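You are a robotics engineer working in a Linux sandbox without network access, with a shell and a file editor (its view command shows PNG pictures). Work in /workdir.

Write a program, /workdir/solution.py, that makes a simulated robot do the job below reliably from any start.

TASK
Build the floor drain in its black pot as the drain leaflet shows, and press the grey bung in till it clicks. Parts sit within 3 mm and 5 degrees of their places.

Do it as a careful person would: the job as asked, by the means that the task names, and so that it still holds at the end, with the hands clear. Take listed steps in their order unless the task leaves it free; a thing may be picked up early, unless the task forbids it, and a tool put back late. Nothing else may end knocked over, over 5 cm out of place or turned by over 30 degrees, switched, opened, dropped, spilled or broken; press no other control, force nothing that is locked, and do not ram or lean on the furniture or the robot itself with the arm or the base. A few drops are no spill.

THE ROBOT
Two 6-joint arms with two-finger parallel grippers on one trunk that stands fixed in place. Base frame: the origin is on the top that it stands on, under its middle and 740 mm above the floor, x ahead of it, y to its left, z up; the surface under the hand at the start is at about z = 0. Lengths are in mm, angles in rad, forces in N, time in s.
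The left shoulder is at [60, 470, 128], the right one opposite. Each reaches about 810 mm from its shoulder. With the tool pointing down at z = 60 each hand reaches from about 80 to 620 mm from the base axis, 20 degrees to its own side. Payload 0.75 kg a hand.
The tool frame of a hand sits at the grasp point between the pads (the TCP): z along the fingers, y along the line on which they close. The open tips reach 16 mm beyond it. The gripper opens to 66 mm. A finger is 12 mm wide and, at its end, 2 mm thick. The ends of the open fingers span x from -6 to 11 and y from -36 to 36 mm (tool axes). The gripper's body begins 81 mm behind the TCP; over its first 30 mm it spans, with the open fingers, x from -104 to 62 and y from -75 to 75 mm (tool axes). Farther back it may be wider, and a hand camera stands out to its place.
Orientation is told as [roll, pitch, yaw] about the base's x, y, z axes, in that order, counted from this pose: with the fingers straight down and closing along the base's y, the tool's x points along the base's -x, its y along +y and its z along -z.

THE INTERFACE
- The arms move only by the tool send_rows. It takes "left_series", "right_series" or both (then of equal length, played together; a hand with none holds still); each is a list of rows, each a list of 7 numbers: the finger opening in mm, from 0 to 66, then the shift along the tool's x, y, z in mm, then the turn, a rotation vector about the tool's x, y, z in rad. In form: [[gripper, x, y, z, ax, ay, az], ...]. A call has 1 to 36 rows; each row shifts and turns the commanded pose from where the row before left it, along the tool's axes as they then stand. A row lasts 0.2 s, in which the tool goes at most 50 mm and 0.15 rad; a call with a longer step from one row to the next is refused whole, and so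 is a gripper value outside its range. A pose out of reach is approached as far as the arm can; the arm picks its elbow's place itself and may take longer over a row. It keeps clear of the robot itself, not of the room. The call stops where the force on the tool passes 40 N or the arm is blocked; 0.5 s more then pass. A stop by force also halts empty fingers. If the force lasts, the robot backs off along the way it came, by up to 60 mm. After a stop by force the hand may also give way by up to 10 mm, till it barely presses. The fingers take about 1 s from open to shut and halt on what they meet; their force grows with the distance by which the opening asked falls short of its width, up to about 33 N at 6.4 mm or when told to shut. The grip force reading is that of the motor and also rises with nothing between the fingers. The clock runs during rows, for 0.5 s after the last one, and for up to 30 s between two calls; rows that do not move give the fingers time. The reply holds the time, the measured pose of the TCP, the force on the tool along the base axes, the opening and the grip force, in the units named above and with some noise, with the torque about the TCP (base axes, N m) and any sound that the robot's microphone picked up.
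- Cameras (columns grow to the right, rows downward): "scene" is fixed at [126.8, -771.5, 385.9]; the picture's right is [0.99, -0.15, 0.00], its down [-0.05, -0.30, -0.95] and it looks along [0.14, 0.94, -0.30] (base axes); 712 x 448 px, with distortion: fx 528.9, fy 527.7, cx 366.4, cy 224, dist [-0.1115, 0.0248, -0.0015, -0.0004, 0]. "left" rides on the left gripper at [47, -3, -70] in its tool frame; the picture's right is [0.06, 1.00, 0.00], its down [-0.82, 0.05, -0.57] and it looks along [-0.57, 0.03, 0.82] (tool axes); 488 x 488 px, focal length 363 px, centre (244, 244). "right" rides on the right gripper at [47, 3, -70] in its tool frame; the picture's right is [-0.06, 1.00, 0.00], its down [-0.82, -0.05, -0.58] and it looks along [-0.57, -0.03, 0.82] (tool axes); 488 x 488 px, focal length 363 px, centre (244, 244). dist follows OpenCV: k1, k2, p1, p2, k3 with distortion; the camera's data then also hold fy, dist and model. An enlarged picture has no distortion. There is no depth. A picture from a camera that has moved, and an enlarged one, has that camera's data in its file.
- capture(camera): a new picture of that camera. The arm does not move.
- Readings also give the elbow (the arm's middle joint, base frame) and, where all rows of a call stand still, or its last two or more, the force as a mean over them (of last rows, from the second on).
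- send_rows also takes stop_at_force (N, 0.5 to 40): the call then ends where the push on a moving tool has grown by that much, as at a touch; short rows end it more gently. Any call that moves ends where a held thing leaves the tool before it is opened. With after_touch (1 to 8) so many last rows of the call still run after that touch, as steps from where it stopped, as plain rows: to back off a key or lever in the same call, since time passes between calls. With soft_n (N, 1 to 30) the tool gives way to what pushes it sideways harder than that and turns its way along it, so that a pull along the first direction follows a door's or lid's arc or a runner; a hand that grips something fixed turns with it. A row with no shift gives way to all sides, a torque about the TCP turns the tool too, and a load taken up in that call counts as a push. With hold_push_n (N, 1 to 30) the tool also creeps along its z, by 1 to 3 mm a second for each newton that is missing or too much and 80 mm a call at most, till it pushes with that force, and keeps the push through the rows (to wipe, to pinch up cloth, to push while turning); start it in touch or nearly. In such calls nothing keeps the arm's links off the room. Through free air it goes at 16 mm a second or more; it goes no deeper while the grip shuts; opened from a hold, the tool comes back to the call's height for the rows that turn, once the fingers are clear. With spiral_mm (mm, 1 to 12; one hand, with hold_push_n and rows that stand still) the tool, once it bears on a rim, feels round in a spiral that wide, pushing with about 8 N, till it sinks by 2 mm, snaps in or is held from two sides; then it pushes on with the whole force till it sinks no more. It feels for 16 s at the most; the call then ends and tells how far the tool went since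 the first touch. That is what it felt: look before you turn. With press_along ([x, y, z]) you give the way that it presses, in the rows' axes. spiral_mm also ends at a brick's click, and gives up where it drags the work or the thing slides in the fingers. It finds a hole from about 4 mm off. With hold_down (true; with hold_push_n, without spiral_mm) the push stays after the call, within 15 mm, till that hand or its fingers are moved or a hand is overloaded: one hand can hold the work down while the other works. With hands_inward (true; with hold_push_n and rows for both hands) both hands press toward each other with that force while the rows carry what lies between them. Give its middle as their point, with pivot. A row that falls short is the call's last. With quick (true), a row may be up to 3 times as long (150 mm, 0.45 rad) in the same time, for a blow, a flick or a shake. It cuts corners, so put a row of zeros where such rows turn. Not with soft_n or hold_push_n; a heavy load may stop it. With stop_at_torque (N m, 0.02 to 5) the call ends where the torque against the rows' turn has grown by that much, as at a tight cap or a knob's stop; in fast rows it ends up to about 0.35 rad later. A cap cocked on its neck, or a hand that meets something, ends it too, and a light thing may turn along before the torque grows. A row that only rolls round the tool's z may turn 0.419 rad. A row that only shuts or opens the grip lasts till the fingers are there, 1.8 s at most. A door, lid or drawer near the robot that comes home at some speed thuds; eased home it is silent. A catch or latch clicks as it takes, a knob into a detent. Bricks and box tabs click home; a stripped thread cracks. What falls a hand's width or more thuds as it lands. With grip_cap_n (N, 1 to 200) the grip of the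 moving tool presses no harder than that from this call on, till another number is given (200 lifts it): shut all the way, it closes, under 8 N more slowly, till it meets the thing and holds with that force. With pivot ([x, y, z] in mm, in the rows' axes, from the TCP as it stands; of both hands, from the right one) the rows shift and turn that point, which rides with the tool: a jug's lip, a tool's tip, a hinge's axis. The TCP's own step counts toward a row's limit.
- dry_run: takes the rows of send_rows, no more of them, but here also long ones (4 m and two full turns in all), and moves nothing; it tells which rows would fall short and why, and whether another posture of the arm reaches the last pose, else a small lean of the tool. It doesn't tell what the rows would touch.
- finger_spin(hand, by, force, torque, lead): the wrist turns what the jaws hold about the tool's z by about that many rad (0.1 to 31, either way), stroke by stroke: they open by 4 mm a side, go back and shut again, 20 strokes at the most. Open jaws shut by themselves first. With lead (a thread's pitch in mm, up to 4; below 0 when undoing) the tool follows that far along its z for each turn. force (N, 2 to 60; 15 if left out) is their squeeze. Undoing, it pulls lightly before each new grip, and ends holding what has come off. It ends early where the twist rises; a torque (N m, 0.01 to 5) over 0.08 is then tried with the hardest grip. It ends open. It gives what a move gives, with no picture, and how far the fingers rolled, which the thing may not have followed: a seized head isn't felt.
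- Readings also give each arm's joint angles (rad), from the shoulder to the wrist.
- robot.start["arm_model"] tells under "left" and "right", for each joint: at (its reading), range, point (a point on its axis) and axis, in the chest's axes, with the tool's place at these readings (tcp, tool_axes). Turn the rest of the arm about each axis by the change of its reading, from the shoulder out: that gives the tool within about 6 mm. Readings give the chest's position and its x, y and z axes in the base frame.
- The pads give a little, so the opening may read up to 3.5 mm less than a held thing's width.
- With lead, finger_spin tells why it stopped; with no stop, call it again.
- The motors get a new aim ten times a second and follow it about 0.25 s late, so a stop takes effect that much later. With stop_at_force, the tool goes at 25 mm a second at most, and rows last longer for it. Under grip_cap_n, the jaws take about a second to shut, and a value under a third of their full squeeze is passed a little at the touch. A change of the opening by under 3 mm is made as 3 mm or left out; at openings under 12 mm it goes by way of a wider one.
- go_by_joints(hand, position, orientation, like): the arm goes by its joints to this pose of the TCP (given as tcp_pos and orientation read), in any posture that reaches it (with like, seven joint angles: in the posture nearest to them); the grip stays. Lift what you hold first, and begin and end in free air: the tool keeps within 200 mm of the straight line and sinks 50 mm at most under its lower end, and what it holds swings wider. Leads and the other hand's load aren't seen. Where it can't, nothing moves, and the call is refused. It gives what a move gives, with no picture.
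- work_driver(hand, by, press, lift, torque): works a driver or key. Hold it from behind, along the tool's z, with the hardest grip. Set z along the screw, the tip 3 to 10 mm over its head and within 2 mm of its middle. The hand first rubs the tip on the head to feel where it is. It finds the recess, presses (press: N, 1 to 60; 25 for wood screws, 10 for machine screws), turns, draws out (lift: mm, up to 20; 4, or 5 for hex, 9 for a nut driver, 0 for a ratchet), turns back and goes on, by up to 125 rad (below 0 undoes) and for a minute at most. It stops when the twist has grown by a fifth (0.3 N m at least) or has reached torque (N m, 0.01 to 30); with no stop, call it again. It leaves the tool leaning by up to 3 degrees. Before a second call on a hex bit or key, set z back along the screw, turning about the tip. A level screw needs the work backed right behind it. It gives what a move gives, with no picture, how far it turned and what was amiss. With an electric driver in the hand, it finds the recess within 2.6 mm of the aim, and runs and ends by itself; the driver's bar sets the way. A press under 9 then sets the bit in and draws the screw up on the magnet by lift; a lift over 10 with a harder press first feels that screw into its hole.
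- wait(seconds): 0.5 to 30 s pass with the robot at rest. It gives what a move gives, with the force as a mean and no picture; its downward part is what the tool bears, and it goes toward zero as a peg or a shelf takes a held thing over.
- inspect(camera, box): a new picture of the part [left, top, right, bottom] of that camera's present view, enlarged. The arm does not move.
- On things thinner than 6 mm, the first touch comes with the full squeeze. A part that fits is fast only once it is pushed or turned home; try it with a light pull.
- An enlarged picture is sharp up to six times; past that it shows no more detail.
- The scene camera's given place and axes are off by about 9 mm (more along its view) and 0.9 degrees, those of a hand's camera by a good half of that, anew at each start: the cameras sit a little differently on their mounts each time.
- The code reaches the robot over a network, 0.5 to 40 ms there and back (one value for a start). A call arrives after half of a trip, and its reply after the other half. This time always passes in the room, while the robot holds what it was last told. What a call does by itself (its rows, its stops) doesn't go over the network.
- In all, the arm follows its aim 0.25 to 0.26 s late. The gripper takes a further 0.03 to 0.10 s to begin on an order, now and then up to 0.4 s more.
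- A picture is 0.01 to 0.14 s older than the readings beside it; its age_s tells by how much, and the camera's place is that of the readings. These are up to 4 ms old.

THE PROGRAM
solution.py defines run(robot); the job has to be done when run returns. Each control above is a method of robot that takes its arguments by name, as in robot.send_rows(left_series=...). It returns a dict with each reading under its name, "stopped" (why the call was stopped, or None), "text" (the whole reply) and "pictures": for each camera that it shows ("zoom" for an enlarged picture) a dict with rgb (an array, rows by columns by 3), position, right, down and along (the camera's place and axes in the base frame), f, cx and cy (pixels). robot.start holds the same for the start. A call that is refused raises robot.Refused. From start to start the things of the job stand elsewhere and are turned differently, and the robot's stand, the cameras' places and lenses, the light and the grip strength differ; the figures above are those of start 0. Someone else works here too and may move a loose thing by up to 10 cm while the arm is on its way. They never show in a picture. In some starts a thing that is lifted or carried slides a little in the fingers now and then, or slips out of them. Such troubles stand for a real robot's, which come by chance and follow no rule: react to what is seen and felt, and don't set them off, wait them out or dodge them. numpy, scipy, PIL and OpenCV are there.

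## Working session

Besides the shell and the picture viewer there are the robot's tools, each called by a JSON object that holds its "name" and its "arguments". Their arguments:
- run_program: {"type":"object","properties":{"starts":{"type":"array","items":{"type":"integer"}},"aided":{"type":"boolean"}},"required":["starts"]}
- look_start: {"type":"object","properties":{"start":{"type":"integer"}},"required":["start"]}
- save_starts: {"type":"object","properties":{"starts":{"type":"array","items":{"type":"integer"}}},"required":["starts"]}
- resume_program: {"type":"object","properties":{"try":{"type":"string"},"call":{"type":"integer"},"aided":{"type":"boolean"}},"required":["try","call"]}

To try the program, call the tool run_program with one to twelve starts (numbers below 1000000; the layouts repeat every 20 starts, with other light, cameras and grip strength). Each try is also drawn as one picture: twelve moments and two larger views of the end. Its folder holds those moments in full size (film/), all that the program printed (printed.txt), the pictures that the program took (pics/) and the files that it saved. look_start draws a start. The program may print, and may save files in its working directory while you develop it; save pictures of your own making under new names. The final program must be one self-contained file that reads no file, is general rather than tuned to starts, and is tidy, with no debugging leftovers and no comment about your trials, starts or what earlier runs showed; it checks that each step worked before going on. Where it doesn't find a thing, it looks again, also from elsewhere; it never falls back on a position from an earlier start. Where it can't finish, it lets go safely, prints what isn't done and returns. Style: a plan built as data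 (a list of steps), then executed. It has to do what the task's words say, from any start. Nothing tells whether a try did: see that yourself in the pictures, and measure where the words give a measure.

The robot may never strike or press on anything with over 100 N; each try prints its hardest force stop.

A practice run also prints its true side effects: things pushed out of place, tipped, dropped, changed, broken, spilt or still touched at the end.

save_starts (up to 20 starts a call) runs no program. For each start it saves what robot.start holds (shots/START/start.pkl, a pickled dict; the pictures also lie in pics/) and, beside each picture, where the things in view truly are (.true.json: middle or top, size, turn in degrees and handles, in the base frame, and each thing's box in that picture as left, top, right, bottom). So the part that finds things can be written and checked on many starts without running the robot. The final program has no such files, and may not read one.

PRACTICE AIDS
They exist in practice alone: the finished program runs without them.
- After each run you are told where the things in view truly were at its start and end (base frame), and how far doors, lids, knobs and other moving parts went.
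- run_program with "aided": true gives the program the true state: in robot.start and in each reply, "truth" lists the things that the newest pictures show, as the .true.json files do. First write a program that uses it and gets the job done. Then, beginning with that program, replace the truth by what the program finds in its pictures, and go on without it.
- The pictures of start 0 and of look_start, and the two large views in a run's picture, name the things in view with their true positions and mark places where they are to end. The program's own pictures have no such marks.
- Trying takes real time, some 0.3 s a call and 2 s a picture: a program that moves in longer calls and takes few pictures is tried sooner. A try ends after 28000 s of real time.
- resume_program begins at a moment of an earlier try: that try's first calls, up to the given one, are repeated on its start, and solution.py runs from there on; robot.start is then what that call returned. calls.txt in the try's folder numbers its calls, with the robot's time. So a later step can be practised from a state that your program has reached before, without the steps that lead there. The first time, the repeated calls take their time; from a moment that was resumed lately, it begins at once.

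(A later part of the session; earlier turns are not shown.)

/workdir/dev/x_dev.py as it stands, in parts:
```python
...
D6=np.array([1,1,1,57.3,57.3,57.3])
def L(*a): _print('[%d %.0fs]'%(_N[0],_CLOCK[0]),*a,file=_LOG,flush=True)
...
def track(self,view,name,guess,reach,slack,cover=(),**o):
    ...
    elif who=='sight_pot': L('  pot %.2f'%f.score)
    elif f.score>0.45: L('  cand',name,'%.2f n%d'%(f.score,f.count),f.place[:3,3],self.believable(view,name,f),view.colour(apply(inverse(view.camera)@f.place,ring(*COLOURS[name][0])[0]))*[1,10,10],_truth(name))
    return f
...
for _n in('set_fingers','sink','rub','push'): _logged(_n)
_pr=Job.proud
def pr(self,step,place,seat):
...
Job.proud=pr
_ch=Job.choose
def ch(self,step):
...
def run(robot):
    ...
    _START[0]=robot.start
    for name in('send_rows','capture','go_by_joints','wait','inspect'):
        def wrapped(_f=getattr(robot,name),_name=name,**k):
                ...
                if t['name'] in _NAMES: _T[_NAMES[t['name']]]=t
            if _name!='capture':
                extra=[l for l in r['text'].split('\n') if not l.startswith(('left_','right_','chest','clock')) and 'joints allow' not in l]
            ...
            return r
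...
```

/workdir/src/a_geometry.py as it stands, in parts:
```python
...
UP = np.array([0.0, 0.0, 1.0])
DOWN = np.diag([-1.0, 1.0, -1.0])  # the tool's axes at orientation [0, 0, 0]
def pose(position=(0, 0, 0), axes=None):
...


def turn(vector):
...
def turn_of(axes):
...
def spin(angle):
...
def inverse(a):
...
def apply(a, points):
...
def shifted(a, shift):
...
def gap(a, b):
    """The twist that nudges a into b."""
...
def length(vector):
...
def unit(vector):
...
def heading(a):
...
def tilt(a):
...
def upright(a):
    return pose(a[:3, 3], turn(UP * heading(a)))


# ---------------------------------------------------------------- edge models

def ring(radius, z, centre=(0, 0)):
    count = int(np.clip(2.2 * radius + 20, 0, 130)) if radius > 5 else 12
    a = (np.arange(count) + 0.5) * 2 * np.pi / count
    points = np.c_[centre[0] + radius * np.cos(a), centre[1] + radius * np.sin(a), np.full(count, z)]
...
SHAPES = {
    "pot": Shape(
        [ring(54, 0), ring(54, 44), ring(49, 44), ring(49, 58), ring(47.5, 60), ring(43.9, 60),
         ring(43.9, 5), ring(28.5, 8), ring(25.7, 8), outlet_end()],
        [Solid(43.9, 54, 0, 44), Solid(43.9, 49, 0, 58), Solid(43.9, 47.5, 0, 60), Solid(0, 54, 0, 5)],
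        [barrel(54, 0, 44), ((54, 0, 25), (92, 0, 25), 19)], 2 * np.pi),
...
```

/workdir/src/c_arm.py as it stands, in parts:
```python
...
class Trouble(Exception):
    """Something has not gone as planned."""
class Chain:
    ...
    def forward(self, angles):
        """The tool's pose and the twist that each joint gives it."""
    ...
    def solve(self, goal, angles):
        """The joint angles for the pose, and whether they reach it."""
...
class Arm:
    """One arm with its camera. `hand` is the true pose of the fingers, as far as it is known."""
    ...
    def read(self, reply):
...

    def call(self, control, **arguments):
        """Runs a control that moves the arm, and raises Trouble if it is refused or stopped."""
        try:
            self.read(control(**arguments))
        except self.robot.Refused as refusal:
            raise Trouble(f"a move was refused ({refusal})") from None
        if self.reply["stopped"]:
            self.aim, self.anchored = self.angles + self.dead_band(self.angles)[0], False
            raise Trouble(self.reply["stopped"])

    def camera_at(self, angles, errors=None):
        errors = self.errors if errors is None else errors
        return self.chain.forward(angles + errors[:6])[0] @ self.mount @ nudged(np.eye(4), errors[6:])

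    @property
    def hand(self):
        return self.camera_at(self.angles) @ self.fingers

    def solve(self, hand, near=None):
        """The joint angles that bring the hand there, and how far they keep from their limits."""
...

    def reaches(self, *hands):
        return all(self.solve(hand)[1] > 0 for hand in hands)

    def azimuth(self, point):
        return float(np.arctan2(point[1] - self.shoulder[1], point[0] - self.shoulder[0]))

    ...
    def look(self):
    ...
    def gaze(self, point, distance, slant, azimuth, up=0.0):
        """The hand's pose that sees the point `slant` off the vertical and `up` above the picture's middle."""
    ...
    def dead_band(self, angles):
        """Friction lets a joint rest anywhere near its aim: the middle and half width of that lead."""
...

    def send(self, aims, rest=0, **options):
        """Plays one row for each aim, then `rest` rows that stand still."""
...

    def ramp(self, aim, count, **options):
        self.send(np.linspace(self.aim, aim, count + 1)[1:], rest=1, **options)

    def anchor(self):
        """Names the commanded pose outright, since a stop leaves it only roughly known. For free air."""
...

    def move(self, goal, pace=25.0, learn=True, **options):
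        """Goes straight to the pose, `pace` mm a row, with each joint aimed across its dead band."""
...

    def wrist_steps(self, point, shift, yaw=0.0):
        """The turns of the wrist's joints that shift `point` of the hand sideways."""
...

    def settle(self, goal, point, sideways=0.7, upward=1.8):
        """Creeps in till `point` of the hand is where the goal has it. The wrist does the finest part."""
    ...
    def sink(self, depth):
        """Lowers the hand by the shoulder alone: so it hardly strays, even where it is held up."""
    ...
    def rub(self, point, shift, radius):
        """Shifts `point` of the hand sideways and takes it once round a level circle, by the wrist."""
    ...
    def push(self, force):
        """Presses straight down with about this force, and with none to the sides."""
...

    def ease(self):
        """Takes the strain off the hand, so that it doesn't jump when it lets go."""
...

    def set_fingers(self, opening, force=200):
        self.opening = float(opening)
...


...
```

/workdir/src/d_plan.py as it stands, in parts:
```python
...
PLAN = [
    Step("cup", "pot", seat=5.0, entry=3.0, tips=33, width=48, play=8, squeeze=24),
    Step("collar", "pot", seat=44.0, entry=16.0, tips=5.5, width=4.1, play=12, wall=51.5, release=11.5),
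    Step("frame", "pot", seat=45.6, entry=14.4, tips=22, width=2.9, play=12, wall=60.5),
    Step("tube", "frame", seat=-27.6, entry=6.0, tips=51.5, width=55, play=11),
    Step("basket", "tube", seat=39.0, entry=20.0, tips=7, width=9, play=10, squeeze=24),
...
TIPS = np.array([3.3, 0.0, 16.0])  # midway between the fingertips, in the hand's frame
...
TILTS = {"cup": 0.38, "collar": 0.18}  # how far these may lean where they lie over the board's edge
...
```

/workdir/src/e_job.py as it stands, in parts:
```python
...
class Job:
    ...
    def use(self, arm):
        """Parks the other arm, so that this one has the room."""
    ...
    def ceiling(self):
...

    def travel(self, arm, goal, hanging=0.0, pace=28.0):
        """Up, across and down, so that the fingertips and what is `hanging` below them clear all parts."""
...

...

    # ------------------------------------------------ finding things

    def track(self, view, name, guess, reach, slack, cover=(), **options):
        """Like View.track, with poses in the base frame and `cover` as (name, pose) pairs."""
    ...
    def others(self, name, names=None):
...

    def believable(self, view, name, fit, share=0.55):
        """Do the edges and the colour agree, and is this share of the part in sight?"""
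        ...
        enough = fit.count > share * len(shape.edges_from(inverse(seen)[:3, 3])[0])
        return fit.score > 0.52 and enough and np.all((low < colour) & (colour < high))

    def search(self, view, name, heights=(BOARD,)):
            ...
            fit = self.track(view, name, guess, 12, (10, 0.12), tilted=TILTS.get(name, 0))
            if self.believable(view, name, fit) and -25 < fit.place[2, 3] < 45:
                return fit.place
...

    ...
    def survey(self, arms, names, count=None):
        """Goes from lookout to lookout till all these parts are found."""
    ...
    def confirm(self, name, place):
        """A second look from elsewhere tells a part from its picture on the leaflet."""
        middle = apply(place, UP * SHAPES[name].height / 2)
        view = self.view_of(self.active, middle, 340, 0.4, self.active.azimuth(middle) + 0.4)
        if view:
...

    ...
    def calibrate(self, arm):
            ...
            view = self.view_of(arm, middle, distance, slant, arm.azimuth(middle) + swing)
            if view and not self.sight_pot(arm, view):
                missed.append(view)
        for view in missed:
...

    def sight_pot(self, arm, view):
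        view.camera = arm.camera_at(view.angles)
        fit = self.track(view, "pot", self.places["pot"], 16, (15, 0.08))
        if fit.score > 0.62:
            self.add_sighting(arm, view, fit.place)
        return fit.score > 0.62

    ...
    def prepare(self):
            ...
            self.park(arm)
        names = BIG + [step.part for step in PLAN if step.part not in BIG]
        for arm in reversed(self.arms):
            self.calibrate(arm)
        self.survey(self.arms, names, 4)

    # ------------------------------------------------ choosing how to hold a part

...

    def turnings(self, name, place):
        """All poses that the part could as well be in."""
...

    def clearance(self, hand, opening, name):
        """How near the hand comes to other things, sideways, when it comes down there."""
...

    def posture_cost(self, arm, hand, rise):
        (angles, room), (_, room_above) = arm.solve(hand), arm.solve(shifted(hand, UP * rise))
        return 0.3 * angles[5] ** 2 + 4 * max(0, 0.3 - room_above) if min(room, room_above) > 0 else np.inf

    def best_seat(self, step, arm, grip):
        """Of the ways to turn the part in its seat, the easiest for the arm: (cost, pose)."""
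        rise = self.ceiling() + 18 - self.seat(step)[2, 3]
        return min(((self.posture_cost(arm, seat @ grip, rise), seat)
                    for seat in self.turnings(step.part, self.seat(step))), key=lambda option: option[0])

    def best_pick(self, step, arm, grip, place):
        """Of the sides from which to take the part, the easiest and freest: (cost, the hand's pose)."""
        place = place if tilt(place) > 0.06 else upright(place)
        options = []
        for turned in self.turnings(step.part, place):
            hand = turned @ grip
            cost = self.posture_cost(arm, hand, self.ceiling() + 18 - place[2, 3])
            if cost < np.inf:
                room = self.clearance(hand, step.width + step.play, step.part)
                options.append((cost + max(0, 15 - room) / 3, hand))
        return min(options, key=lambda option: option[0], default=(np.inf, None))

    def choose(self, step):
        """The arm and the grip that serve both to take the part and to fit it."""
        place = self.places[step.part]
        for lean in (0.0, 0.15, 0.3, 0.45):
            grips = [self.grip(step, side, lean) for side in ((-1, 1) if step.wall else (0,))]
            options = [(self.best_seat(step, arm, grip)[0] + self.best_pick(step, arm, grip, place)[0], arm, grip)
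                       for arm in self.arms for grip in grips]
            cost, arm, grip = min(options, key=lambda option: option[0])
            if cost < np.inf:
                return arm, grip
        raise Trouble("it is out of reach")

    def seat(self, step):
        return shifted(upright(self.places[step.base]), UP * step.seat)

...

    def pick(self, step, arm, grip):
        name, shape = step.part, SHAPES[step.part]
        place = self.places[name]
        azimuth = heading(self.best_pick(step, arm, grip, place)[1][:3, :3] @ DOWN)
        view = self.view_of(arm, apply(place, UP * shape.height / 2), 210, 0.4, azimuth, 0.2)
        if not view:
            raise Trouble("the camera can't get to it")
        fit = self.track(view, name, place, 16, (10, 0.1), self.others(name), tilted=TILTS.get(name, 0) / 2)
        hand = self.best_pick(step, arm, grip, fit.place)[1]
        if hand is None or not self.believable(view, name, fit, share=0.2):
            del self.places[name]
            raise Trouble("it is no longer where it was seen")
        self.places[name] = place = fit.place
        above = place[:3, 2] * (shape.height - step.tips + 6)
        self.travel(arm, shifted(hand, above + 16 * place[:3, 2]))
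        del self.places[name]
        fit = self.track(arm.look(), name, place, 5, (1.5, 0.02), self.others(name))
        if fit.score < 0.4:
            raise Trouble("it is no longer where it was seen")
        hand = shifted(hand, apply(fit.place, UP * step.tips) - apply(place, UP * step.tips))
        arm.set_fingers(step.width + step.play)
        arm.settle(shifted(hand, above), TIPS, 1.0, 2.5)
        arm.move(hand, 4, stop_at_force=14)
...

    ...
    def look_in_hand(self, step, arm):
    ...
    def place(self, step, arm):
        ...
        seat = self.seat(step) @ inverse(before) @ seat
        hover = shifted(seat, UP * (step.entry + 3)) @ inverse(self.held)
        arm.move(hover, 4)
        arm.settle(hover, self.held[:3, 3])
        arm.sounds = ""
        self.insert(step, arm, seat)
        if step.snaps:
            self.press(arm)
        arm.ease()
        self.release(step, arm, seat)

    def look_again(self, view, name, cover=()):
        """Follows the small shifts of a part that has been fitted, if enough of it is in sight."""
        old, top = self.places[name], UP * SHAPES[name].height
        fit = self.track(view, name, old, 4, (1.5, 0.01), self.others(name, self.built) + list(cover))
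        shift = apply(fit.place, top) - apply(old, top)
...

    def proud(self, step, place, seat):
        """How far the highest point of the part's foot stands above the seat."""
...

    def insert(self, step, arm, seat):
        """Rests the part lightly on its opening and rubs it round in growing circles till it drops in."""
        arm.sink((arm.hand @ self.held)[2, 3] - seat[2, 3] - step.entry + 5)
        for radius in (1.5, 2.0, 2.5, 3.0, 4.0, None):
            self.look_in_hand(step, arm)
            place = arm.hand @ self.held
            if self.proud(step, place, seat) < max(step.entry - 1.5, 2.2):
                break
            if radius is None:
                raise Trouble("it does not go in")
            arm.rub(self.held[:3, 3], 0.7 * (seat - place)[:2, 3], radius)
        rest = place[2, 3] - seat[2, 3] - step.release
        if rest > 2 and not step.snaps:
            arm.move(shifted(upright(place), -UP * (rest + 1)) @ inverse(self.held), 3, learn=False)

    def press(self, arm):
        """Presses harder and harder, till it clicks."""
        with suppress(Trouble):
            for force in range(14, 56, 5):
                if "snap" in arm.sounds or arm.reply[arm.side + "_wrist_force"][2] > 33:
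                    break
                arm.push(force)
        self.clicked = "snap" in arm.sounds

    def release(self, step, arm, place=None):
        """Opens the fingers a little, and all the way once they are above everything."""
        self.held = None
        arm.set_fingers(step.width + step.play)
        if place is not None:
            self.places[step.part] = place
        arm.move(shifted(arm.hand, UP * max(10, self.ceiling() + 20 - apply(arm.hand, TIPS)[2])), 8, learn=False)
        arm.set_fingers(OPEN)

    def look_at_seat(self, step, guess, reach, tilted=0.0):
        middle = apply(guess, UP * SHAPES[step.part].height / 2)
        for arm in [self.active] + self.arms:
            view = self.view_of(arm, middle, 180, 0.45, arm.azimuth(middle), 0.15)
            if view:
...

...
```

View /workdir/runs/017_start30/film.png

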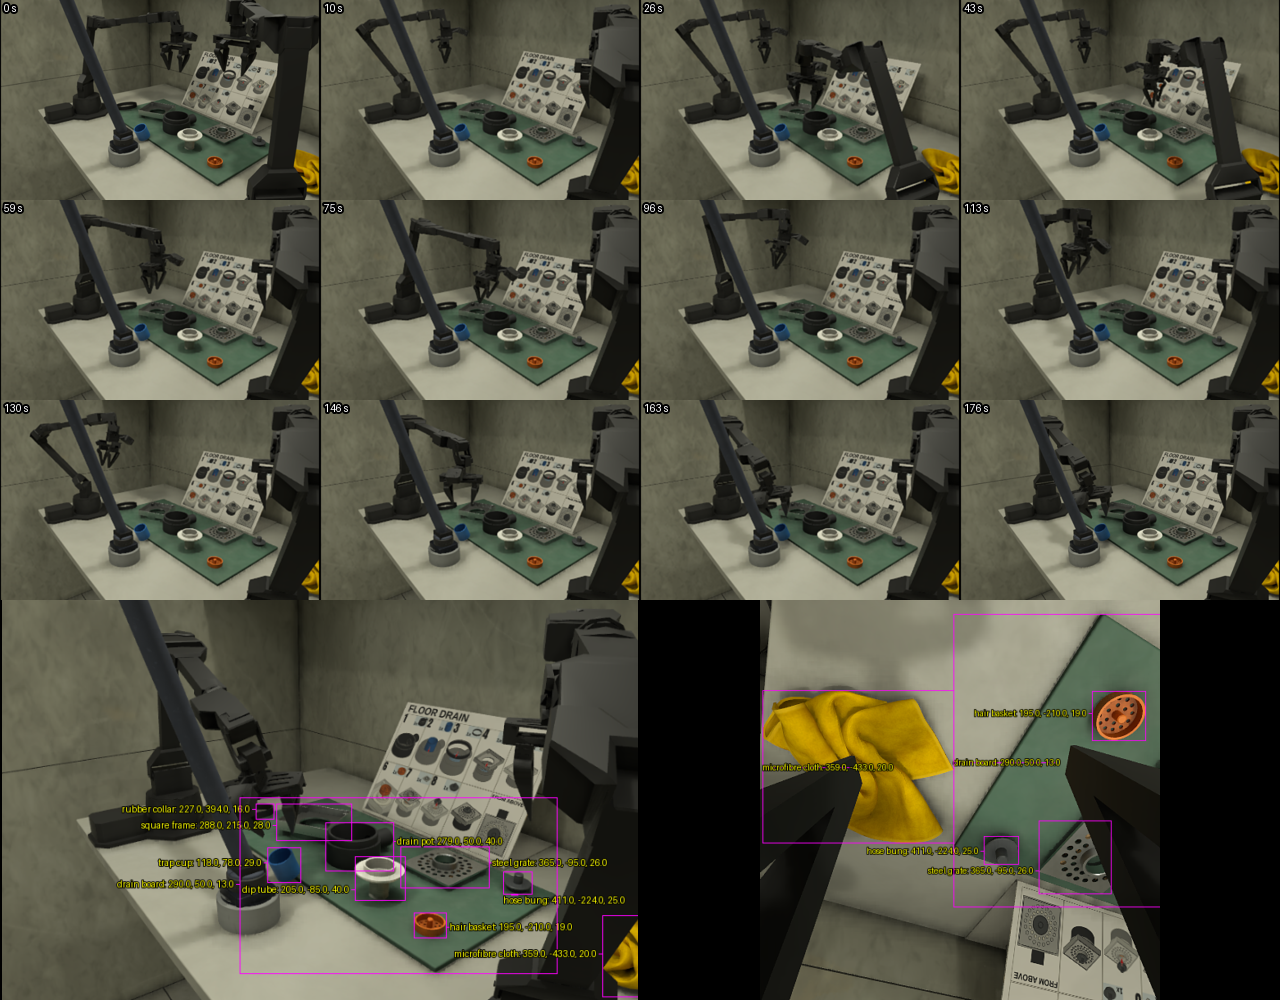

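```bash
cd /workdir && grep -l "out of reach" runs/01[5-7]*/dev.txt; python - <<'E'
p='src/c_arm.py';s=open(p).read()
a=s.index("    def call(self");b=s.index("    def camera_at")
s=s[:a]+'''    def call(self, control, **arguments):
        """Runs a control that moves the arm, and raises Trouble if it is refused, stopped or falls short."""
        try:
            self.read(control(**arguments))
            problem = self.reply["stopped"] or ("hand out of reach" in self.reply["text"] and "the arm fell short")
        except self.robot.Refused as refusal:
            problem = f"a move was refused ({refusal})"
        if problem:
            self.aim, self.anchored = self.angles + self.dead_band(self.angles)[0], False
            raise Trouble(problem)

'''+s[b:]
a=s.index("    def send(self");b=s.index("    def ramp(")
s=s[:a]+'''    def rows(self, aims):
        poses = [self.chain.forward(aim)[0] for aim in [self.aim, *aims]]
        steps = [inverse(a) @ b for a, b in zip(poses, poses[1:])]
        return [[self.opening, *step[:3, 3].tolist(), *turn_of(step).tolist()] for step in steps]

    def send(self, aims, rest=0, **options):
        """Plays one row for each aim, then `rest` rows that stand still."""
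        rows = self.rows(aims) + [[self.opening, 0, 0, 0, 0, 0, 0]] * rest
        for first in range(0, len(rows), 36):
            self.call(self.robot.send_rows, **{self.side + "_series": rows[first:first + 36]}, **options)
        self.aim = aims[-1] if len(aims) else self.aim

'''+s[b:]
a=s.index("    def move(self");b=s.index("    def wrist_steps(")
s=s[:a]+'''    def path(self, first, goal, count):
        """Joint angles along a straight line from `first` to the pose, closer together near its ends."""
        start, last = self.hand_at(first), self.solve(goal)[0]
        path = [first]
        for share in np.linspace(0, 1, count + 1)[1:]:
            share -= 0.3 * np.sin(2 * np.pi * share) / (2 * np.pi)
            near = first + share * (last - first)
            spot = start[:3, 3] + share * (goal - start)[:3, 3]
            path.append(self.solve(pose(spot, self.hand_at(near)[:3, :3]), near)[0])
        return path

    def can_follow(self, goals):
        """Asks the robot whether the arm would get through these poses, clear of the robot's own body."""
        path = [self.angles]
        for goal in goals:
            path += self.path(path[-1], goal, 6)[1:]
        rows = self.rows([angles + self.dead_band(angles)[0] for angles in path[1:]])
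        try:
            return "fall short" not in self.robot.dry_run(**{self.side + "_series": rows})["text"]
        except self.robot.Refused:
            return False

    def move(self, goal, pace=25.0, learn=True, **options):
        """Goes straight to the pose, `pace` mm a row, with each joint aimed across its dead band."""
        count = max(length((goal - self.hand)[:3, 3]) / pace, np.abs(self.solve(goal)[0] - self.angles).max() / 0.07)
        path, aims = self.path(self.angles, goal, int(1.3 * count) + 2), []
        for before, angles in zip(path, path[1:]):
            middle, band = self.dead_band(angles)
            aims.append(angles + middle + band * np.clip((angles - before) / 0.001, -1, 1))
        self.send(aims, rest=1, **options)
        if self.anchored and learn:
            driven = np.abs(path[-1] - path[-2]) > 0.002
            self.bias += np.where(driven, 0.5, 0.1) * (path[-1] - self.angles)

'''+s[b:]
s=s.replace('''    @property
    def hand(self):
        return self.camera_at(self.angles) @ self.fingers
''','''    def hand_at(self, angles):
        return self.camera_at(angles) @ self.fingers

    @property
    def hand(self):
        return self.hand_at(self.angles)
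''')
a=s.index("    def reaches(");b=s.index("    def azimuth(")
s=s[:a]+s[b:]
a=s.index("    def ease(");b=s.index("    def set_fingers(")
s=s[:a]+s[b:]
open(p,'w').write(s)

p='src/e_job.py';s=open(p).read()
a=s.index("    def travel(self");b=s.index("    # ------------------------------------------------ finding things")
s=s[:a]+'''    def route(self, arm, goal, hanging=0.0):
        """Up, across and down, so that the fingertips and what is `hanging` below them clear all parts."""
        floor = self.ceiling() + hanging + 16
        return [shifted(p, UP * max(0, floor - apply(p, TIPS)[2])) for p in (arm.hand, goal)] + [goal]

    def travel(self, arm, goal, hanging=0.0, pace=28.0):
        up, across, down = self.route(arm, goal, hanging)
        if up[2, 3] > arm.hand[2, 3] + 3:
            arm.move(up, 0.6 * pace)
        arm.anchor()
        arm.move(across, pace)
        if across[2, 3] > down[2, 3] + 1:
            arm.move(down, pace)

    def gets_to(self, arm, goal):
        """Is the way to the pose open to the arm, with a little to spare toward the trunk?"""
        if arm.solve(goal)[1] <= 0:
            return False
        self.use(arm)
        return arm.can_follow(self.route(arm, goal) + [shifted(goal, -12 * unit(goal[:3, 3] * (1, 1, 0)))])

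    def view_of(self, arm, point, distance, slant, azimuth, up=0.0, swings=(0,)):
        """Looks at the point from as near to that slant and azimuth as the arm gets, or returns None."""
        for swing in swings:
            for extra in (0, 0.12, 0.24, 0.36, 0.48):
                goal = arm.gaze(point, distance, slant + extra, azimuth + swing, up)
                if self.gets_to(arm, goal):
                    self.travel(arm, goal)
                    return arm.look()
        return None

'''+s[b:]
s=s.replace("def believable(self, view, name, fit, share=0.55):","def believable(self, view, name, fit, score=0.54, share=0.55):").replace("fit.score > 0.52 and enough","fit.score > score and enough")
s=s.replace("if self.believable(view, name, fit) and -25","if self.believable(view, name, fit, score=0.5) and -25")
s=s.replace("self.view_of(self.active, middle, 340, 0.4, self.active.azimuth(middle) + 0.4)","self.view_of(self.active, middle, 260, 0.4, self.active.azimuth(middle), 0.1, (0.4, -0.4))")
s=s.replace('"""A second look from elsewhere tells','"""A closer look from elsewhere tells')
s=s.replace("if view and not self.sight_pot(arm, view):","if view and not self.sight_pot(arm, view, 0.62):").replace("            self.sight_pot(arm, view)\n","            self.sight_pot(arm, view, 0.54)\n")
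s=s.replace("def sight_pot(self, arm, view):","def sight_pot(self, arm, view, score):").replace("if fit.score > 0.62:","if fit.score > score:").replace("return fit.score > 0.62","return fit.score > score")
s=s.replace('''        names = BIG + [step.part for step in PLAN if step.part not in BIG]
        for arm in reversed(self.arms):
            self.calibrate(arm)
        self.survey(self.arms, names, 4)
''','''        for arm in reversed(self.arms):
            self.calibrate(arm)
        with suppress(Trouble):  # what is not found now is looked for again when its turn comes
            self.survey(self.arms, BIG + [step.part for step in PLAN if step.part not in BIG], 4)
''')
a=s.index("    def turnings(self");b=s.index("    def clearance(")
s=s[:a]+'''    def turnings(self, name):
        """The turns about its axis that make no difference to the part."""
        return [spin(angle) for angle in np.arange(0, 2 * np.pi - 0.01, SHAPES[name].period or np.pi / 9)]

'''+s[b:]
a=s.index("    def best_seat(");b=s.index("    def seat(self")
s=s[:a]+'''    def best_seat(self, step, arm, grip):
        """Of the ways to turn the part in its seat, the easiest for the arm: (cost, pose)."""
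        seats = [self.seat(step) @ turning for turning in self.turnings(step.part)]
        return min(((self.posture_cost(arm, seat @ grip), seat) for seat in seats), key=lambda option: option[0])

    def options(self, step, arm, grip):
        """The ways to take the part with this arm and grip: (cost, arm, the hand's pose in the part's frame)."""
        seat_cost = self.best_seat(step, arm, grip)[0]
        for turning in self.turnings(step.part) if seat_cost < np.inf else []:
            hand = levelled(self.places[step.part]) @ turning @ grip
            cost = self.posture_cost(arm, hand)
            if cost < np.inf:
                room = self.clearance(hand, step.width + step.play, step.part)
                yield seat_cost + cost + max(0, 15 - room) / 3, arm, turning @ grip

    def choose(self, step):
        """The arm and the grip that serve best both to take the part and to fit it."""
        for lean in (0.0, 0.15, 0.3, 0.45):
            options = [option for arm in self.arms for side in ((-1, 1) if step.wall else (0,))
                       for option in self.options(step, arm, self.grip(step, side, lean))]
            for _, arm, grip in sorted(options, key=lambda option: option[0]):
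                hand = levelled(self.places[step.part]) @ grip
                if self.gets_to(arm, shifted(hand, -35 * hand[:3, 2])) and self.gets_to(arm, hand):
                    return arm, grip
        del self.places[step.part]
        raise Trouble("it is out of reach")

'''+s[b:]
s=s.replace('''    def posture_cost(self, arm, hand, rise):
        (angles, room), (_, room_above) = arm.solve(hand), arm.solve(shifted(hand, UP * rise))
''','''    def posture_cost(self, arm, hand):
        """Grows with the wrist's roll and near the joints' limits, there and at the height of the carry."""
        above = shifted(hand, UP * max(45, self.ceiling() + 50 - apply(hand, TIPS)[2]))
        (angles, room), (_, room_above) = arm.solve(hand), arm.solve(above)
''')
s=s.replace("def posture_cost(self, arm, hand):","def posture_cost(self, step, arm, hand):").replace("self.posture_cost(arm,","self.posture_cost(step, arm,").replace("max(45, self.ceiling() + 50 - apply(hand, TIPS)[2])","(self.ceiling() + 18 + step.tips - apply(hand, TIPS)[2])")
s=s.replace('''        return min(((self.posture_cost(step, arm, seat @ grip), seat) for seat in seats), key=lambda option: option[0])
''','''        costs = [self.posture_cost(step, arm, seat @ grip) for seat in seats]
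        return min(costs), seats[int(np.argmin(costs))]
''')
a=s.index("    def pick(self");b=s.index("        arm.set_fingers(step.width + step.play)\n        arm.settle(shifted(hand, above)")
s=s[:a]+'''    def pick(self, step, arm, grip):
        """Takes the part, after one look from the side and one from just above it."""
        name, shape, place = step.part, SHAPES[step.part], self.places[step.part]
        azimuth = heading((place @ grip)[:3, :3] @ DOWN)
        view = self.view_of(arm, apply(place, UP * shape.height / 2), 210, 0.4, azimuth, 0.2, SWINGS)
        fit = view and self.track(view, name, place, 16, (10, 0.1), self.others(name), tilted=TILTS.get(name, 0) / 2)
        if not view or not self.believable(view, name, fit, share=0.2):
            del self.places[name]
            raise Trouble("it is no longer where it was seen")
        self.places[name] = place = fit.place
        hand, above = levelled(place) @ grip, place[:3, 2] * (shape.height - step.tips + 6)
        self.travel(arm, shifted(hand, above + 16 * place[:3, 2]))
        del self.places[name]
        fit = self.track(arm.look(), name, place, 5, (1.5, 0.02), self.others(name))
        if fit.score < 0.4:
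            raise Trouble("it is no longer where it was seen")
        hand = shifted(hand, apply(fit.place, UP * step.tips) - apply(place, UP * step.tips))
'''+s[b:]
a=s.index("        hover = shifted(seat, UP * (step.entry + 3))");b=s.index("    def look_again(")
s=s[:a]+'''        arm.sounds = ""
        self.insert(step, arm, seat)
        if step.snaps:
            self.press(arm)
        arm.push(8)  # takes the sideways strain off the hand, so that it doesn't jump when it lets go
        self.release(step, arm, seat)

'''+s[b:]
s=s.replace("old, 4, (1.5, 0.01), self.others","old, 4, (1.5, 0.002), self.others")
a=s.index("    def insert(self");b=s.index("    def press(")
s=s[:a]+'''    def insert(self, step, arm, seat):
        """Tries the opening at the seat and then beside it, toward where the part has dipped in."""
        aside = np.zeros(3)
        for angle in 2.4 * np.arange(5):
            place = self.try_opening(step, arm, shifted(seat, aside))
            if self.has_entered(step, place, seat):
                break
            dip = SHAPES[step.part].radius * place[:3, 2] * (1, 1, 0)
            if step.wall or length(dip) < 0.6:
                aside = 1.8 * np.array([np.cos(angle), np.sin(angle), 0])
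            else:
                aside = (place - seat)[:3, 3] * (1, 1, 0) + 1.3 * unit(dip)
        else:
            raise Trouble("it does not go in")
        rest = place[2, 3] - seat[2, 3] - step.release
        if rest > 2 and not step.snaps:
            arm.move(shifted(upright(place), -UP * (rest + 1)) @ inverse(self.held), 3, learn=False)

    def try_opening(self, step, arm, seat):
        """Rests the part lightly on its opening and rubs it round in small circles. Returns its pose."""
        hover = shifted(seat, UP * (step.entry + 3)) @ inverse(self.held)
        if (arm.hand @ self.held)[2, 3] < seat[2, 3] + step.entry + 5:
            arm.move(shifted(arm.hand, UP * 14), 5, learn=False)
        arm.move(hover, 4)
        arm.settle(hover, self.held[:3, 3])
        arm.sink((arm.hand @ self.held)[2, 3] - seat[2, 3] - step.entry + 5)
        for radius in (1.5, 2.2, 3.0, None):
            self.look_in_hand(step, arm)
            place = arm.hand @ self.held
            if radius is None or self.has_entered(step, place, seat):
                return place
            arm.rub(self.held[:3, 3], 0.7 * (seat - place)[:2, 3], radius)

'''+s[b:]
a=s.index("    def proud(self");b=s.index("    def insert(")
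s=s[:a]+'''    def has_entered(self, step, place, seat):
        """Is all of the part's foot below the rim of its opening?"""
        highest = place[2, 3] + SHAPES[step.part].radius * np.sin(tilt(place))
        return highest - seat[2, 3] < max(step.entry - 1.5, 2.2)

'''+s[b:]
s=s.replace("arm.azimuth(middle), 0.15)","arm.azimuth(middle), 0.15, SWINGS)")
open(p,'w').write(s)
p='src/a_geometry.py';s=open(p).read()
s=s.replace('''turn(UP * heading(a)))

''','''turn(UP * heading(a)))


def levelled(a):
    """The pose without its tilt, if that is as small as the error of a fit."""
    return a if tilt(a) > 0.06 else upright(a)

''',1)
open(p,'w').write(s)
p='src/d_plan.py';s=open(p).read()
s=s.replace('''BIG = [''','''SWINGS = (0, 0.5, -0.5, 1.0, -1.0)  # turns of a view, tried in this order till the arm gets there
BIG = [''')
open(p,'w').write(s)
p='dev/x_dev.py';s=open(p).read()
a=s.index("_pr=Job.proud");b=s.index("_ch=Job.choose")
s=s[:a]+'''_he=Job.has_entered
def he(self,step,place,seat):
    r=_he(self,step,place,seat)
    if sys._getframe(1).f_code.co_name!='insert': L('  entered',r,'entry',step.entry,gap(seat,place)*D6)
    return r
Job.has_entered=he
_send=Arm.send;_LEADS=[]
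def send(self,aims,*a,**k):
    q=self.angles;r=_send(self,aims,*a,**k);m,b=self.dead_band(self.angles);who=sys._getframe(1).f_code.co_name
    if who=='ramp': who=sys._getframe(2).f_code.co_name
    _SHOTS.append(dict(n=_N[0],who='lead',name=who,side=self.side,q=self.angles,dq=self.angles-q,last=(aims[-1]-aims[-2]) if len(aims)>1 else None,lead=self.aim-self.angles,middle=m,band=b,bias=self.bias.copy(),anchored=self.anchored,width=self.width if self.opening==0 else 0,F=self.reply[self.side+'_wrist_force']))
    return r
Arm.send=send
_cf=Arm.can_follow
def cf(self,goals):
    r=_cf(self,goals)
    if not r: L('  blocked',self.side,goals[-1][:3,3])
    return r
Arm.can_follow=cf
'''+s[b:]
s=s.replace("in('send_rows','capture','go_by_joints','wait','inspect')","in('send_rows','capture','go_by_joints','wait','inspect','dry_run')").replace("if _name!='capture':","if _name not in('capture','dry_run'):")
s=s.replace("self.believable(view,name,f),","self.believable(view,name,f,0.5),").replace("elif f.score>0.45:","elif f.score>0.5:")
open(p,'w').write(s)
E
grep -n "reaches\|best_pick\|ease" src/*.py; ./mk.sh dev/x_dev.py
```

```text
runs/017_start28/dev.txt
runs/017_start30/dev.txt
src/d_plan.py:17:    release: float = 0.0  # above the seat, where the fingers can go no deeper
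src/d_plan.py:26:    Step("collar", "pot", seat=44.0, entry=16.0, tips=5.5, width=4.1, play=12, wall=51.5, release=11.5),
src/e_job.py:335:        self.release(step, arm, seat)
src/e_job.py:365:        rest = place[2, 3] - seat[2, 3] - step.release
src/e_job.py:393:    def release(self, step, arm, place=None):
src/e_job.py:442:        self.release(step, arm, place)
1371 solution.py
```

{"name": "run_program", "arguments": {"starts": [14,17,19,28,30,43], "aided": true}}

```text
start 14: the program ran to its end; ended at 542 s after 367 calls; force stops 0; side effects: none; picture: runs/019_start14/film.png
truly, at the start (base frame, mm): trap cup middle [205.0, -44.0, 33.0], turned 100.0 degrees; rubber collar middle [265.0, 306.0, 18.0], turned 159.0 degrees; square frame middle [420.0, 200.0, 28.0], turned -90.0 degrees; dip tube middle [255.0, -135.0, 40.0], turned -90.0 degrees; hair basket middle [245.0, -260.0, 19.0], turned -90.0 degrees; steel grate middle [415.0, -145.0, 26.0], turned -90.0 degrees; hose bung middle [393.0, -299.0, 25.0], turned -147.0 degrees; drain pot middle [329.0, 0.0, 40.0], turned -90.0 degrees; drain board middle [340.0, 0.0, 13.0], turned -90.0 degrees; microfibre cloth middle [409.0, -483.0, 20.0], its own corners [[382.0, -383.0, 3.0], [389.0, -523.0, 2.0], [377.0, -576.0, 27.0], [500.0, -371.0, 2.0]], 31% lying open; drain leaflet middle [610.0, 0.0, 133.0], turned -90.0 degrees
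truly, at the end (base frame, mm): trap cup middle [310.0, 0.0, 38.0], turned 80.0 degrees; square frame middle [309.0, 1.0, 74.0], turned -179.0 degrees; dip tube middle [308.0, 1.0, 57.0], turned -79.0 degrees; steel grate middle [309.0, 1.0, 96.0], turned -89.0 degrees; hose bung middle [309.0, 1.0, 109.0], turned -119.0 degrees; microfibre cloth middle [409.0, -483.0, 20.0], its own corners [[382.0, -383.0, 3.0], [389.0, -523.0, 2.0], [377.0, -576.0, 27.0], [500.0, -371.0, 2.0]], 31% lying open; drain pot middle [329.0, 0.0, 40.0], turned -90.0 degrees
The bung: it is no longer where it was seen.
The drain is built and its bung has clicked in.

start 17: the program ran to its end; ended at 519 s after 336 calls; force stops 0; side effects: none; picture: runs/019_start17/film.png
truly, at the start (base frame, mm): trap cup middle [160.0, 106.0, 33.0], turned 62.0 degrees; rubber collar middle [150.0, 288.0, 18.0], turned -79.0 degrees; square frame middle [330.0, 230.0, 28.0], turned -71.0 degrees; dip tube middle [205.0, -85.0, 40.0], turned -90.0 degrees; hair basket middle [195.0, -210.0, 19.0], turned -90.0 degrees; steel grate middle [365.0, -95.0, 26.0], turned -90.0 degrees; hose bung middle [271.0, -198.0, 25.0], turned 82.0 degrees; drain pot middle [279.0, 50.0, 40.0], turned -90.0 degrees; drain board middle [290.0, 50.0, 13.0], turned -90.0 degrees; drain leaflet middle [560.0, 50.0, 133.0], turned -90.0 degrees; microfibre cloth middle [359.0, -433.0, 20.0], its own corners [[332.0, -333.0, 3.0], [339.0, -473.0, 2.0], [327.0, -526.0, 27.0], [450.0, -321.0, 2.0]], 31% lying open
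truly, at the end (base frame, mm): trap cup middle [259.0, 50.0, 38.0], turned 86.0 degrees; square frame middle [260.0, 49.0, 74.0], turned -89.0 degrees; dip tube middle [260.0, 48.0, 57.0], turned -87.0 degrees; hair basket middle [260.0, 48.0, 76.0], turned -88.0 degrees; steel grate middle [261.0, 48.0, 96.0], turned -89.0 degrees; hose bung middle [261.0, 47.0, 110.0], turned 164.0 degrees; microfibre cloth middle [359.0, -433.0, 20.0], its own corners [[332.0, -333.0, 3.0], [339.0, -473.0, 2.0], [327.0, -526.0, 27.0], [450.0, -321.0, 2.0]], 31% lying open; drain pot middle [279.0, 50.0, 40.0], turned -90.0 degrees; drain board middle [290.0, 50.0, 13.0], turned -90.0 degrees
The drain is built and its bung has clicked in.

start 19: the program ran to its end; ended at 565 s after 379 calls; force stops 0; side effects: none; picture: runs/019_start19/film.png
truly, at the start (base frame, mm): trap cup middle [209.0, 17.0, 33.0], turned -151.0 degrees; square frame middle [420.0, 200.0, 28.0], turned -90.0 degrees; dip tube middle [255.0, -135.0, 40.0], turned -90.0 degrees; hair basket middle [245.0, -260.0, 19.0], turned -90.0 degrees; steel grate middle [369.0, -189.0, 24.0], turned 91.0 degrees; hose bung middle [230.0, -327.0, 25.0], turned -66.0 degrees; drain pot middle [329.0, 0.0, 40.0], turned -90.0 degrees; drain board middle [340.0, 0.0, 13.0], turned -90.0 degrees; drain leaflet middle [610.0, 0.0, 133.0], turned -90.0 degrees; microfibre cloth middle [409.0, -483.0, 20.0], its own corners [[382.0, -383.0, 3.0], [389.0, -523.0, 2.0], [377.0, -576.0, 27.0], [500.0, -371.0, 2.0]], 31% lying open
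truly, at the end (base frame, mm): trap cup middle [310.0, -1.0, 38.0], turned -170.0 degrees; square frame middle [309.0, -1.0, 74.0], turned -180.0 degrees; dip tube middle [308.0, -1.0, 57.0], turned -99.0 degrees; hair basket middle [308.0, 0.0, 76.0], turned -59.0 degrees; steel grate middle [308.0, -1.0, 96.0], turned 90.0 degrees; hose bung middle [308.0, -1.0, 109.0], turned -41.0 degrees; microfibre cloth middle [409.0, -483.0, 20.0], its own corners [[382.0, -383.0, 3.0], [389.0, -523.0, 2.0], [377.0, -576.0, 27.0], [500.0, -371.0, 2.0]], 31% lying open; drain pot middle [329.0, 0.0, 40.0], turned -90.0 degrees
The grate: stopped in row 8 (right hand): the held thing left the tool; the commanded pose is now the measured one.
The drain is built and its bung has clicked in.

start 28: the program ran to its end; ended at 527 s after 344 calls; force stops 0; side effects: none; picture: runs/019_start28/film.png
truly, at the start (base frame, mm): trap cup middle [84.0, 138.0, 33.0], turned 13.0 degrees; rubber collar middle [78.0, 266.0, 17.0], turned -17.0 degrees; square frame middle [258.0, 143.0, 28.0], turned -6.0 degrees; dip tube middle [155.0, -135.0, 40.0], turned -90.0 degrees; hair basket middle [145.0, -260.0, 19.0], turned -90.0 degrees; steel grate middle [315.0, -145.0, 26.0], turned -90.0 degrees; hose bung middle [288.0, -254.0, 25.0], turned -84.0 degrees; drain pot middle [229.0, 0.0, 40.0], turned -90.0 degrees; drain board middle [240.0, 0.0, 13.0], turned -90.0 degrees; drain leaflet middle [510.0, 0.0, 133.0], turned -90.0 degrees; microfibre cloth middle [309.0, -483.0, 20.0], its own corners [[282.0, -383.0, 3.0], [289.0, -523.0, 2.0], [277.0, -576.0, 27.0], [400.0, -371.0, 2.0]], 31% lying open
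truly, at the end (base frame, mm): trap cup middle [210.0, -1.0, 38.0], turned 8.0 degrees; square frame middle [210.0, -1.0, 74.0], turned -3.0 degrees; dip tube middle [210.0, -1.0, 57.0], turned -78.0 degrees; hair basket middle [210.0, -1.0, 76.0], turned -81.0 degrees; steel grate middle [210.0, -1.0, 96.0], turned -93.0 degrees; hose bung middle [210.0, -1.0, 109.0], turned -67.0 degrees; microfibre cloth middle [309.0, -483.0, 20.0], its own corners [[282.0, -383.0, 3.0], [289.0, -523.0, 2.0], [277.0, -576.0, 27.0], [400.0, -371.0, 2.0]], 31% lying open; drain pot middle [229.0, 0.0, 40.0], turned -90.0 degrees
The bung: it is no longer where it was seen.
The drain is built and its bung has clicked in.

start 30: the program ran to its end; ended at 584 s after 370 calls; force stops 0; side effects: none; picture: runs/019_start30/film.png
truly, at the start (base frame, mm): trap cup middle [118.0, 78.0, 29.0], turned -32.0 degrees; rubber collar middle [227.0, 394.0, 16.0], turned -78.0 degrees; square frame middle [288.0, 215.0, 28.0], turned 116.0 degrees; dip tube middle [205.0, -85.0, 40.0], turned -90.0 degrees; hair basket middle [195.0, -210.0, 19.0], turned -90.0 degrees; steel grate middle [365.0, -95.0, 26.0], turned -90.0 degrees; hose bung middle [411.0, -224.0, 25.0], turned 25.0 degrees; drain pot middle [279.0, 50.0, 40.0], turned -90.0 degrees; drain board middle [290.0, 50.0, 13.0], turned -90.0 degrees; drain leaflet middle [566.0, 53.0, 133.0], turned -90.0 degrees; microfibre cloth middle [359.0, -433.0, 20.0], its own corners [[332.0, -333.0, 3.0], [339.0, -473.0, 2.0], [327.0, -526.0, 27.0], [450.0, -321.0, 2.0]], 31% lying open
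truly, at the end (base frame, mm): trap cup middle [260.0, 51.0, 38.0], turned 92.0 degrees; square frame middle [260.0, 49.0, 74.0], turned 89.0 degrees; dip tube middle [260.0, 49.0, 57.0], turned -69.0 degrees; steel grate middle [260.0, 49.0, 96.0], turned -91.0 degrees; hose bung middle [260.0, 49.0, 109.0], turned 126.0 degrees; microfibre cloth middle [359.0, -433.0, 20.0], its own corners [[332.0, -333.0, 3.0], [339.0, -473.0, 2.0], [327.0, -526.0, 27.0], [450.0, -321.0, 2.0]], 31% lying open; drain pot middle [279.0, 50.0, 40.0], turned -90.0 degrees; drain board middle [290.0, 50.0, 13.0], turned -90.0 degrees
The drain is built and its bung has clicked in.

start 43: the program ran to its end; ended at 520 s after 352 calls; force stops 0; side effects: none; picture: runs/019_start43/film.png
truly, at the start (base frame, mm): trap cup middle [99.0, 118.0, 33.0], turned 16.0 degrees; rubber collar middle [90.0, 258.0, 18.0], turned -70.0 degrees; square frame middle [320.0, 200.0, 28.0], turned -90.0 degrees; dip tube middle [155.0, -135.0, 40.0], turned -90.0 degrees; steel grate middle [280.0, -161.0, 26.0], turned -3.0 degrees; hose bung middle [304.0, -280.0, 25.0], turned 104.0 degrees; drain leaflet middle [510.0, 0.0, 133.0], turned -90.0 degrees; drain pot middle [229.0, 0.0, 40.0], turned -90.0 degrees; drain board middle [240.0, 0.0, 13.0], turned -90.0 degrees; microfibre cloth middle [309.0, -483.0, 20.0], its own corners [[282.0, -383.0, 3.0], [289.0, -523.0, 2.0], [277.0, -576.0, 27.0], [400.0, -371.0, 2.0]], 31% lying open
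truly, at the end (base frame, mm): trap cup middle [210.0, 1.0, 38.0], turned 55.0 degrees; square frame middle [211.0, 1.0, 74.0], turned -90.0 degrees; dip tube middle [210.0, 0.0, 57.0], turned -90.0 degrees; hair basket middle [209.0, 0.0, 76.0], turned -69.0 degrees; steel grate middle [211.0, 1.0, 96.0], turned -1.0 degrees; hose bung middle [211.0, 1.0, 109.0], turned 139.0 degrees; microfibre cloth middle [309.0, -483.0, 20.0], its own corners [[282.0, -383.0, 3.0], [289.0, -523.0, 2.0], [277.0, -576.0, 27.0], [400.0, -371.0, 2.0]], 31% lying open; drain pot middle [229.0, 0.0, 40.0], turned -90.0 degrees
The frame: stopped in row 10 (left hand): the held thing left the tool; the commanded pose is now the measured one.
The drain is built and its bung has clicked in.
```

```bash
cd /workdir && ls && cat mk.sh && wc -l src/*.py && ls runs | tail -20
```

```text
cal1.pkl
dev
mk.sh
pics
runs
shots
solution.py
src
start0
tab.py
v
#!/bin/sh
cd /workdir; cat src/[a-w]_*.py "$@" > solution.py; python -c "import ast;ast.parse(open('solution.py').read())"; wc -l solution.py
  241 src/a_geometry.py
  200 src/b_vision.py
  280 src/c_arm.py
   58 src/d_plan.py
  482 src/e_job.py
 1261 total
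016_start5
016_start6
016_start9
017_start14
017_start15
017_start16
017_start17
017_start18
017_start19
017_start27
017_start28
017_start30
017_start31
018_start30
019_start14
019_start17
019_start19
019_start28
019_start30
019_start43
```

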